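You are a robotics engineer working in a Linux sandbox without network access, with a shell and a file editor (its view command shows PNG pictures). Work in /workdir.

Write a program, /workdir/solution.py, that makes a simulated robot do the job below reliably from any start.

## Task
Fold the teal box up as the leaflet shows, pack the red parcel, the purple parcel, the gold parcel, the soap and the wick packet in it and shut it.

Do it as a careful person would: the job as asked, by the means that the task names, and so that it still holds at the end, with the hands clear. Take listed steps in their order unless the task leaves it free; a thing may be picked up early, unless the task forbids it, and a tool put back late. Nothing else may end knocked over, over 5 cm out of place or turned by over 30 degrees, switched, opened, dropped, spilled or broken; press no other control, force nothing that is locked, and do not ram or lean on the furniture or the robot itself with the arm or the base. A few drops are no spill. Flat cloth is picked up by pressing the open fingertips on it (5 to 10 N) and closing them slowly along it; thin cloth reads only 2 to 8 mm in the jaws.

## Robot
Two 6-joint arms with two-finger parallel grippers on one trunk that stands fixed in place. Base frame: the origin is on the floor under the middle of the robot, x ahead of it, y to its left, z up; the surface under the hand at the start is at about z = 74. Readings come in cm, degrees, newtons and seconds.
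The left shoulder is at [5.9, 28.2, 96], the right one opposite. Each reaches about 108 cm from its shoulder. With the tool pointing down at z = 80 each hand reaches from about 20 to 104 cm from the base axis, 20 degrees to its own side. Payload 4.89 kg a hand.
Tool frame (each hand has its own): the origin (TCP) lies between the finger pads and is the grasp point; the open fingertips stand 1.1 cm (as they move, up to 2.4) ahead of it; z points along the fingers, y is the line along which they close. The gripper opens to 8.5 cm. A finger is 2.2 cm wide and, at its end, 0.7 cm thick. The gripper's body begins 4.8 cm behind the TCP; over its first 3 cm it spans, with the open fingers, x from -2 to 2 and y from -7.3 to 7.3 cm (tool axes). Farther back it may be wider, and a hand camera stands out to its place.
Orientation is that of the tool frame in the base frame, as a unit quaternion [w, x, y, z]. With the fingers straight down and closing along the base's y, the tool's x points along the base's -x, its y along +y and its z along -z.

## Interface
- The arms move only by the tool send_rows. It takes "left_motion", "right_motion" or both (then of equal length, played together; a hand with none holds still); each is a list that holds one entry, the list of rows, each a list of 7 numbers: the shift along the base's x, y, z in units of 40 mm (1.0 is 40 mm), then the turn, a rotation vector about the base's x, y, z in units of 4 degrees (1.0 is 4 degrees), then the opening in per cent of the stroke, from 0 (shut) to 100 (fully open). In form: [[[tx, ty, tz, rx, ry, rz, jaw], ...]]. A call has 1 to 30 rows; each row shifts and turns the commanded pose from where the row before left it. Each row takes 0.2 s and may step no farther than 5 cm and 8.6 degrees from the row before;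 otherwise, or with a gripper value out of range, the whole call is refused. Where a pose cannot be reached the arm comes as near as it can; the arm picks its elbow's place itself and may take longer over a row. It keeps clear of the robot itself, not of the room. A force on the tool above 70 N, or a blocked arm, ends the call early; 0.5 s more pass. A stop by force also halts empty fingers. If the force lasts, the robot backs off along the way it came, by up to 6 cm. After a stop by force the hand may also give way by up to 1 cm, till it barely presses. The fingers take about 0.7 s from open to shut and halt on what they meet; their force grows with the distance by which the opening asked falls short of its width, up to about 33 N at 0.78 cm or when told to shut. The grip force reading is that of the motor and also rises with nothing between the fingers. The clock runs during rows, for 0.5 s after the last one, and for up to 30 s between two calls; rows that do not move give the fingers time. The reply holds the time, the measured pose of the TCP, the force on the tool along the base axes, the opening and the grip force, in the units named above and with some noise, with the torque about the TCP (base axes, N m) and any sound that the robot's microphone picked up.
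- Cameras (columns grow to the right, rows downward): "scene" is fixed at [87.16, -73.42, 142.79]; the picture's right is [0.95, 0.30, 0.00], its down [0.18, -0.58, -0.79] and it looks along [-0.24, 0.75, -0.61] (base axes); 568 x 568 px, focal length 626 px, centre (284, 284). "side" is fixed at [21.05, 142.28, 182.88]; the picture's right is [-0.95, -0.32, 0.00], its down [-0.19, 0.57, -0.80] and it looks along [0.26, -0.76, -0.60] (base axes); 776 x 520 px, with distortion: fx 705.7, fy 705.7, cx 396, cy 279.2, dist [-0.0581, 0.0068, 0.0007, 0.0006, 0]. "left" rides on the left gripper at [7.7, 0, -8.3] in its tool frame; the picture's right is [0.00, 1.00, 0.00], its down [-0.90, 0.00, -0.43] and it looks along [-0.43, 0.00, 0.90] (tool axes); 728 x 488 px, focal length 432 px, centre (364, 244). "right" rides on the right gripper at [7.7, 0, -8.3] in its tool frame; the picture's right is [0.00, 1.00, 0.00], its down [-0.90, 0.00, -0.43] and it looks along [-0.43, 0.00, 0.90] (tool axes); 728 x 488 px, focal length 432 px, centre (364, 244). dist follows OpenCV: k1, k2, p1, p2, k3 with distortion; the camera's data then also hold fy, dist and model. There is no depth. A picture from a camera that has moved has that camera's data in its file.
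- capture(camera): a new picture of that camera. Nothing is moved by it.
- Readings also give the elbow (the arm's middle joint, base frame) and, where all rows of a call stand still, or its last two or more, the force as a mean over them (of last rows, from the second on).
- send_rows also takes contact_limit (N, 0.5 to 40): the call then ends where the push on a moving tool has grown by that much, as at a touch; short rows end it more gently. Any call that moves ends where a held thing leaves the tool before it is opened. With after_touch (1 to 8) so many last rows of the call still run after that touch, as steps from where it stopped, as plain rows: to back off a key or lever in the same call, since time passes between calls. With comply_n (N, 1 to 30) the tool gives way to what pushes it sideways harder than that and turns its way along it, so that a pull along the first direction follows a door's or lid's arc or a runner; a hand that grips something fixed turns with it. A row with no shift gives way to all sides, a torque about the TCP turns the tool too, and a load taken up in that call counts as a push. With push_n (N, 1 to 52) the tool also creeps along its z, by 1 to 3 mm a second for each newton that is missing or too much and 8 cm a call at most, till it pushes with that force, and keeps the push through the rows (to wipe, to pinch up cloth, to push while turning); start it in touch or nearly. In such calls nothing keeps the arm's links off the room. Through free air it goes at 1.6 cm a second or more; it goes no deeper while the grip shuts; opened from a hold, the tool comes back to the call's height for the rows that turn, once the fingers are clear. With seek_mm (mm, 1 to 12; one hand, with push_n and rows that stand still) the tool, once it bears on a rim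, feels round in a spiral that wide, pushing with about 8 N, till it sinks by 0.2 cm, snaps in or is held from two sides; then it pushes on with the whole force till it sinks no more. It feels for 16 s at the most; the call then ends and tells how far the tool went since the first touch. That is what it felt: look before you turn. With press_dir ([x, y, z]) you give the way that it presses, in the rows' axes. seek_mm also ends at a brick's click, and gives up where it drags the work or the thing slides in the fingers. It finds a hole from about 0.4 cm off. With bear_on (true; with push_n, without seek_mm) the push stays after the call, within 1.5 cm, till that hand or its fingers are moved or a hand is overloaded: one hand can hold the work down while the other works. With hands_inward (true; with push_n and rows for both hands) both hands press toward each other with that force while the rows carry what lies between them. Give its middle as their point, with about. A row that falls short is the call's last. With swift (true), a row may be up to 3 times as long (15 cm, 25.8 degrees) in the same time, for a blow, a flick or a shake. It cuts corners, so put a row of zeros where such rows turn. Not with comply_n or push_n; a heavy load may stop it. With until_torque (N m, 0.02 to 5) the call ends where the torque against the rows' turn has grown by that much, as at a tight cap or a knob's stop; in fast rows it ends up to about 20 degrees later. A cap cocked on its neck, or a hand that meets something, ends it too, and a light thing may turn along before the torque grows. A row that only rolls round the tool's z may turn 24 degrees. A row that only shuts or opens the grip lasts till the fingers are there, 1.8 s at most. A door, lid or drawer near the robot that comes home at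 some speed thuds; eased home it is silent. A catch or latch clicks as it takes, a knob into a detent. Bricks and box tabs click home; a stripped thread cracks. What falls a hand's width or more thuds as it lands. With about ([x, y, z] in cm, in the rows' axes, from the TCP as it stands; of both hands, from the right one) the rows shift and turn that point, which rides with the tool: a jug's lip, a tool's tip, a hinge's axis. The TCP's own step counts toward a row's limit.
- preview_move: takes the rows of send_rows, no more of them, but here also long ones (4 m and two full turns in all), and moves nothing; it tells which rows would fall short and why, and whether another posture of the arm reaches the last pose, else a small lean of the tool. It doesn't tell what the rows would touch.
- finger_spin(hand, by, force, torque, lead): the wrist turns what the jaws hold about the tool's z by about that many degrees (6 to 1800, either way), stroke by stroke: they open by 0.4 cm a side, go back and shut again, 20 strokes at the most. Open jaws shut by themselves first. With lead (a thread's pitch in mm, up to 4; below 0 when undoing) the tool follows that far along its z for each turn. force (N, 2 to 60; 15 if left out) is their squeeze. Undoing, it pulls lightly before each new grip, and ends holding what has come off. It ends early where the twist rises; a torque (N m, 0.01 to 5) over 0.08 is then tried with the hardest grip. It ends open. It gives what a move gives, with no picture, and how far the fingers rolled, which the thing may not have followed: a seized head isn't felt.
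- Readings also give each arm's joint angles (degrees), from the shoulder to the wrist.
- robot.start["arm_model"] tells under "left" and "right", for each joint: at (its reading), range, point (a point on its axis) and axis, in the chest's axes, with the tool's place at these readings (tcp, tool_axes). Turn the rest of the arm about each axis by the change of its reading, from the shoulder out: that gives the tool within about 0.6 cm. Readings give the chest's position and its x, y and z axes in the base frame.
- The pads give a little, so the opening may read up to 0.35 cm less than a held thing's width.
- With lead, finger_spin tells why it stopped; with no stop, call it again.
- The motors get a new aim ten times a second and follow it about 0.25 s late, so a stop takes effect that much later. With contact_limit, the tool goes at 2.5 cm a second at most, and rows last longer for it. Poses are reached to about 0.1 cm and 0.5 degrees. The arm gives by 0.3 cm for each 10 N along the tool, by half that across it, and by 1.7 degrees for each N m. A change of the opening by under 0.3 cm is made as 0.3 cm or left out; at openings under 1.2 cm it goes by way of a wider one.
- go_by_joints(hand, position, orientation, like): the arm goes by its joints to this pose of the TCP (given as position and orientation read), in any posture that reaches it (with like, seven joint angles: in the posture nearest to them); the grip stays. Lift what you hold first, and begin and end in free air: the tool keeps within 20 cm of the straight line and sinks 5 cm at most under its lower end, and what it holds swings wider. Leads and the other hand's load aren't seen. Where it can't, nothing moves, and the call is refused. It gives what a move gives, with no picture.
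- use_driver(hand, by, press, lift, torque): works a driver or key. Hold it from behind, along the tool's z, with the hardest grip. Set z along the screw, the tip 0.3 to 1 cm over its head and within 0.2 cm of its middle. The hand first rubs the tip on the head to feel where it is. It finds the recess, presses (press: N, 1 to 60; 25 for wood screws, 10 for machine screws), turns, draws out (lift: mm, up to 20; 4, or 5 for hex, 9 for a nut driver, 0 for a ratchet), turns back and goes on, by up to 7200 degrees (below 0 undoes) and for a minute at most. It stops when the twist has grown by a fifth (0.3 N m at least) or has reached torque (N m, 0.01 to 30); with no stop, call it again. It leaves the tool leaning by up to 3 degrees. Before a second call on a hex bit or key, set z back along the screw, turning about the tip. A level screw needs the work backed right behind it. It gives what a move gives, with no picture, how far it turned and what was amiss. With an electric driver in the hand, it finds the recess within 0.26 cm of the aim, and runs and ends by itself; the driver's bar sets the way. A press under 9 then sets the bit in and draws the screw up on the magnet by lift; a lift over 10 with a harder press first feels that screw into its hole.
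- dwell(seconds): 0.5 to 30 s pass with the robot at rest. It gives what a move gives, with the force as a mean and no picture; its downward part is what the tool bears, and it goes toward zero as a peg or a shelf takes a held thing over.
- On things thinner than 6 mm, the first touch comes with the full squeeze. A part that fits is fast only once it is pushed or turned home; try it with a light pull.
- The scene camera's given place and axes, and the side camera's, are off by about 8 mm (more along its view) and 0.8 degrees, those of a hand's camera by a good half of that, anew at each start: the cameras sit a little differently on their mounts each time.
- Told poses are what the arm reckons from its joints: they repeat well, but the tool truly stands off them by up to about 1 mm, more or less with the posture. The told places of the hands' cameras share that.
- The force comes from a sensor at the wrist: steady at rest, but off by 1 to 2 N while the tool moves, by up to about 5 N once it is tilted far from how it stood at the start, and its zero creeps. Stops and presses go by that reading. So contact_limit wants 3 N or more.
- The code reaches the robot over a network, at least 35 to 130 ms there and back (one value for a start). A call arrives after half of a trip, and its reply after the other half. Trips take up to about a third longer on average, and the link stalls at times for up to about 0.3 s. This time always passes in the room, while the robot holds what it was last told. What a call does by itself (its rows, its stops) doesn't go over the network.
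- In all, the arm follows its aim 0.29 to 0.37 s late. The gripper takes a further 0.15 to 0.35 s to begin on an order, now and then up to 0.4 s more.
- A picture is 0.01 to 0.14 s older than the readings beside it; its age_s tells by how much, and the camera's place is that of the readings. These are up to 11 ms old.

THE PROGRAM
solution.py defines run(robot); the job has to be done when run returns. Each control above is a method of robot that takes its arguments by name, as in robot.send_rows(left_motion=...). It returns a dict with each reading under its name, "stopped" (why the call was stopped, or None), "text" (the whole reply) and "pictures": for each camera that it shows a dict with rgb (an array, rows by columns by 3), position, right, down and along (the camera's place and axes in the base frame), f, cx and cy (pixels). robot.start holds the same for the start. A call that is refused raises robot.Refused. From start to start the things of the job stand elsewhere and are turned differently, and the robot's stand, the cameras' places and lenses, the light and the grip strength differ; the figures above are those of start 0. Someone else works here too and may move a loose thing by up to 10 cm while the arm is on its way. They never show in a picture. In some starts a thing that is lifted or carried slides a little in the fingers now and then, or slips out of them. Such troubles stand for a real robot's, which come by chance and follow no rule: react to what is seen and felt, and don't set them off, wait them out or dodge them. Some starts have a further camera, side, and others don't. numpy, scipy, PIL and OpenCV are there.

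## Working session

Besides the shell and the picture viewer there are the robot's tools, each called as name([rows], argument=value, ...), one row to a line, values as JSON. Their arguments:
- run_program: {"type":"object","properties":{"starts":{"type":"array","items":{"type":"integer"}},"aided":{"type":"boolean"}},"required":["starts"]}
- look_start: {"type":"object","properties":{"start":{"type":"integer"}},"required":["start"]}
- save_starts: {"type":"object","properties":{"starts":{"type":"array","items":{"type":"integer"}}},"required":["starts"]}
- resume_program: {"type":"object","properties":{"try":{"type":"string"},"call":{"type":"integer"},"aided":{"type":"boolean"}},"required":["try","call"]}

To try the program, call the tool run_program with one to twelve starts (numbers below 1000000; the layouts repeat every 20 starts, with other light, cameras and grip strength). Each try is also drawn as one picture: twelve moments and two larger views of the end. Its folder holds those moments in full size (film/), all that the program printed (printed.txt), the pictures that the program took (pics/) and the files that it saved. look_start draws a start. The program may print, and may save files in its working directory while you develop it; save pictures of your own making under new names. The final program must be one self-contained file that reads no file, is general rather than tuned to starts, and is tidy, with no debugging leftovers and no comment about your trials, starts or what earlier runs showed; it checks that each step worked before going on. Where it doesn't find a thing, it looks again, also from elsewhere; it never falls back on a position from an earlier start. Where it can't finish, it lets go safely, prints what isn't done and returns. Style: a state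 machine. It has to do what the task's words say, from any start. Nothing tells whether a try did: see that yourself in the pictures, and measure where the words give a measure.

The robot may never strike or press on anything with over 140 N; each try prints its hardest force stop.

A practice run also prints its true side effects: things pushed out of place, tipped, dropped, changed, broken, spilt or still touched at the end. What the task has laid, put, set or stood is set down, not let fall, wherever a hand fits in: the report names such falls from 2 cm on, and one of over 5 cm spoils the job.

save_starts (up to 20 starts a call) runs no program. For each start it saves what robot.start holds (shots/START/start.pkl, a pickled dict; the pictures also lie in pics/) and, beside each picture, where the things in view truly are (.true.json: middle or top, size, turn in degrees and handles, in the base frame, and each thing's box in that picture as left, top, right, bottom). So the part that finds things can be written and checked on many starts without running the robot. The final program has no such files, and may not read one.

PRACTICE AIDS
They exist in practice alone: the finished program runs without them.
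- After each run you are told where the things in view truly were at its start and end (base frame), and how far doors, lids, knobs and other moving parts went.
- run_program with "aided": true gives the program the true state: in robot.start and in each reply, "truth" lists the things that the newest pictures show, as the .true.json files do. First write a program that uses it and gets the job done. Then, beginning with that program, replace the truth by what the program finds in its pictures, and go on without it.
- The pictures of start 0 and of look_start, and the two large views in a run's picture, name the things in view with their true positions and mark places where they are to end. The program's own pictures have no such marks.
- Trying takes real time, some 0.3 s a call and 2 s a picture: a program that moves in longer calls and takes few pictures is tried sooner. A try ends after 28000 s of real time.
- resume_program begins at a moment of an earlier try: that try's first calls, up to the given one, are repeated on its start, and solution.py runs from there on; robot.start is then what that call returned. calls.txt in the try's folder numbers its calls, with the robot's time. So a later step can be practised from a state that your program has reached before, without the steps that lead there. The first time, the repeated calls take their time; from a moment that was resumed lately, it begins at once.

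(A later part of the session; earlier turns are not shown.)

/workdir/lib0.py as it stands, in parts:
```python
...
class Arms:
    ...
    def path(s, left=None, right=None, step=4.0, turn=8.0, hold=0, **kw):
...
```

View /workdir/tmp/s217.png

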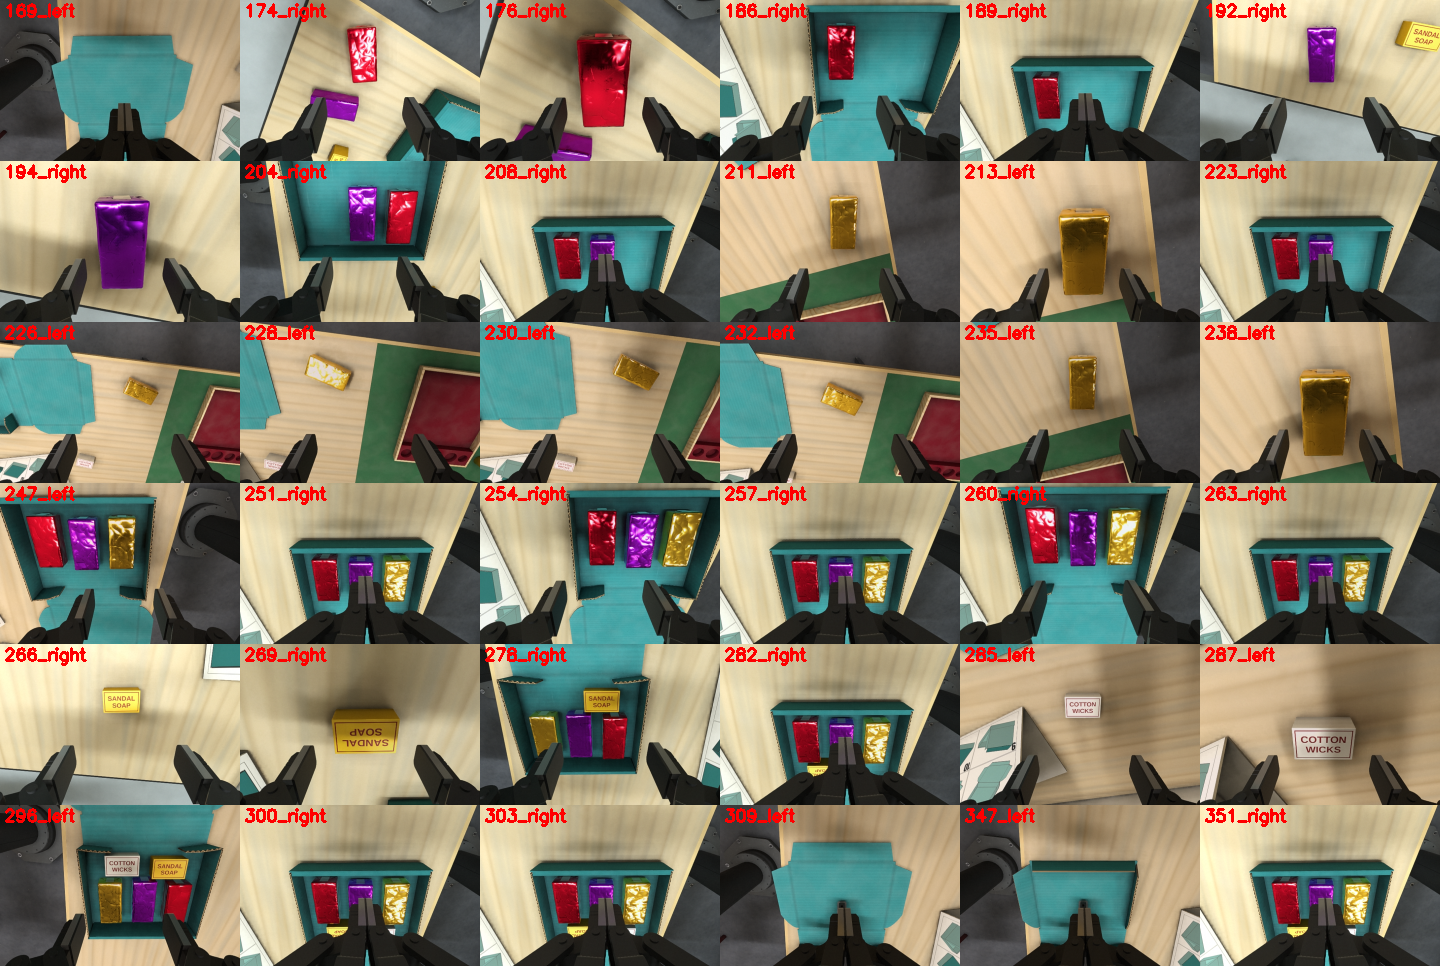

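View /workdir/tmp/s216.png

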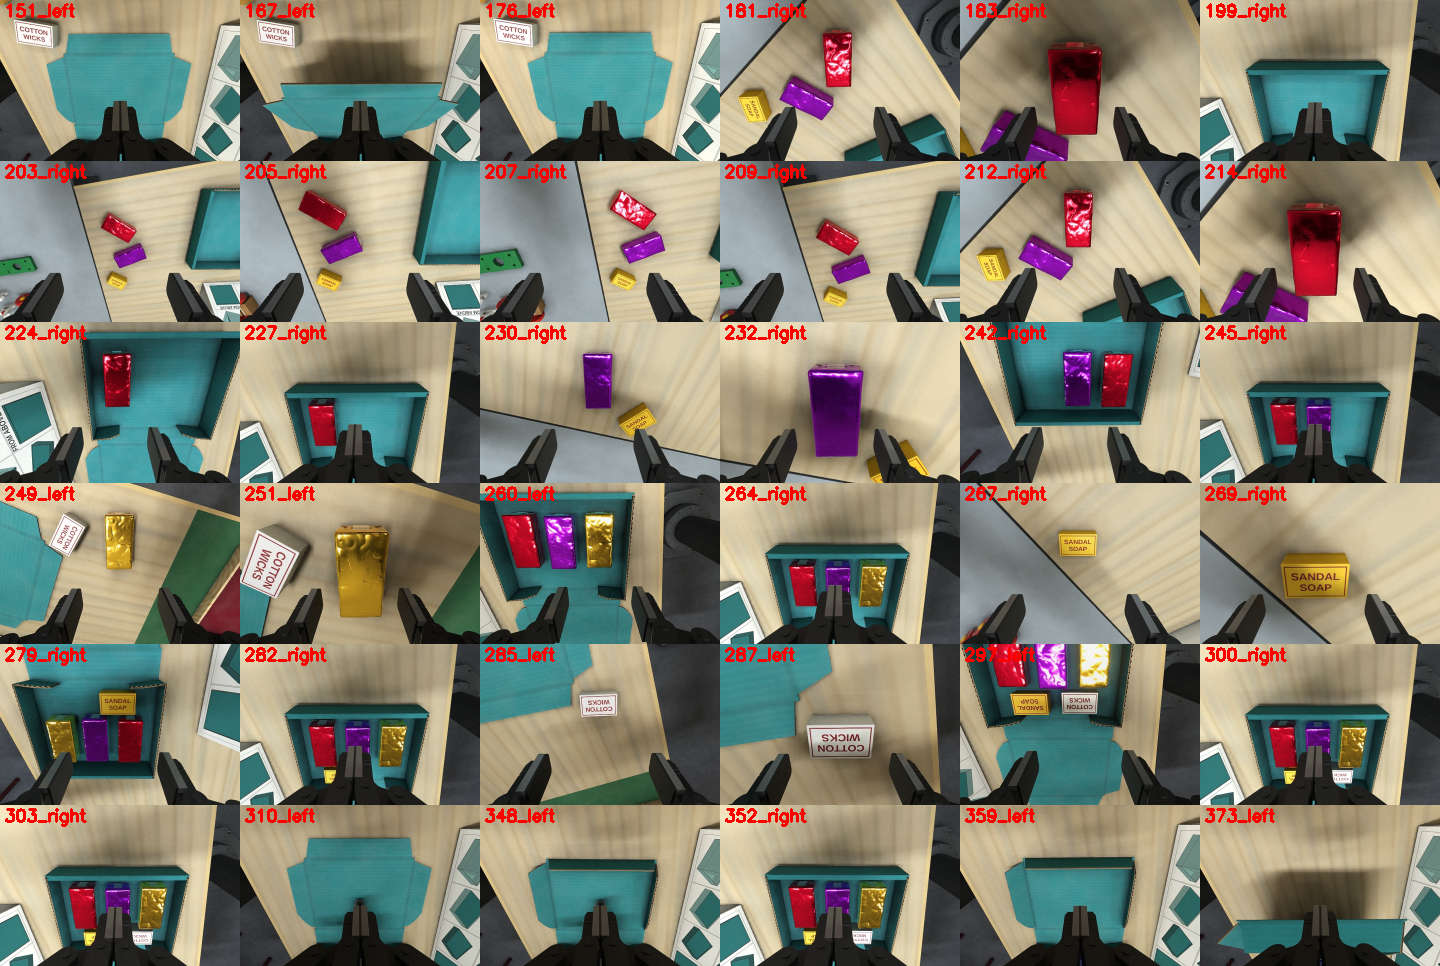

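View /workdir/tmp/s211.png

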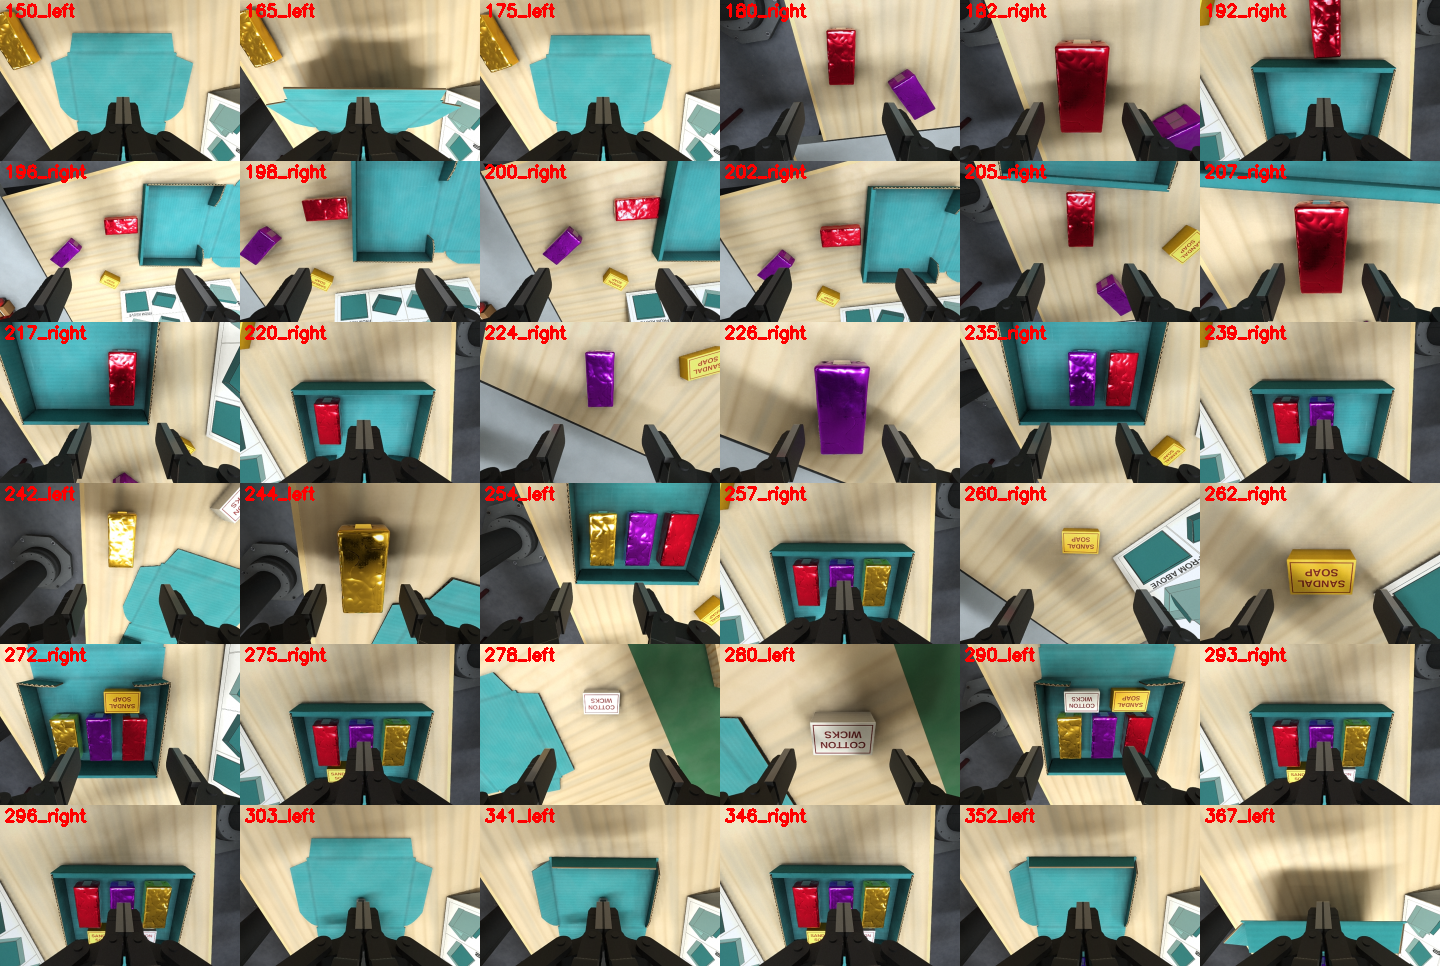

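```bash
cd /workdir && cat > tmp/endsheet.py <<'E'
import sys,glob,cv2,numpy as np,json
sys.path.insert(0,'/workdir')
tiles=[]
for run in sorted(glob.glob(f'runs/{sys.argv[1]}_*')):
    fs=sorted(glob.glob(run+'/pics/*.png'))
    fs=[f for f in fs if not f.split('/')[-1].startswith('000')]
    num=lambda f:int(f.split('/')[-1][:3])
    # the look at the lid after the packing is the one before the long gap of fold_lid_edges
    gaps=[(num(b)-num(a),i) for i,(a,b) in enumerate(zip(fs,fs[1:])) if i>len(fs)-14 and 'left' in a and 'left' in b]
    i=max(gaps)[1]
    for f in (fs[i-3],fs[-1]):
        im=cv2.resize(cv2.imread(f),None,fx=0.48,fy=0.48,interpolation=cv2.INTER_AREA)
        cv2.putText(im,run[-3:]+' '+f.split('/')[-1][:-4],(4,16),0,0.55,(0,0,255),2); tiles.append(im)
while len(tiles)%4: tiles.append(np.zeros_like(tiles[0]))
cv2.imwrite('tmp/s.png',np.vstack([np.hstack(tiles[i:i+4]) for i in range(0,len(tiles),4)]))
E
python3 tmp/endsheet.py 086
```

```text
(no output)
```

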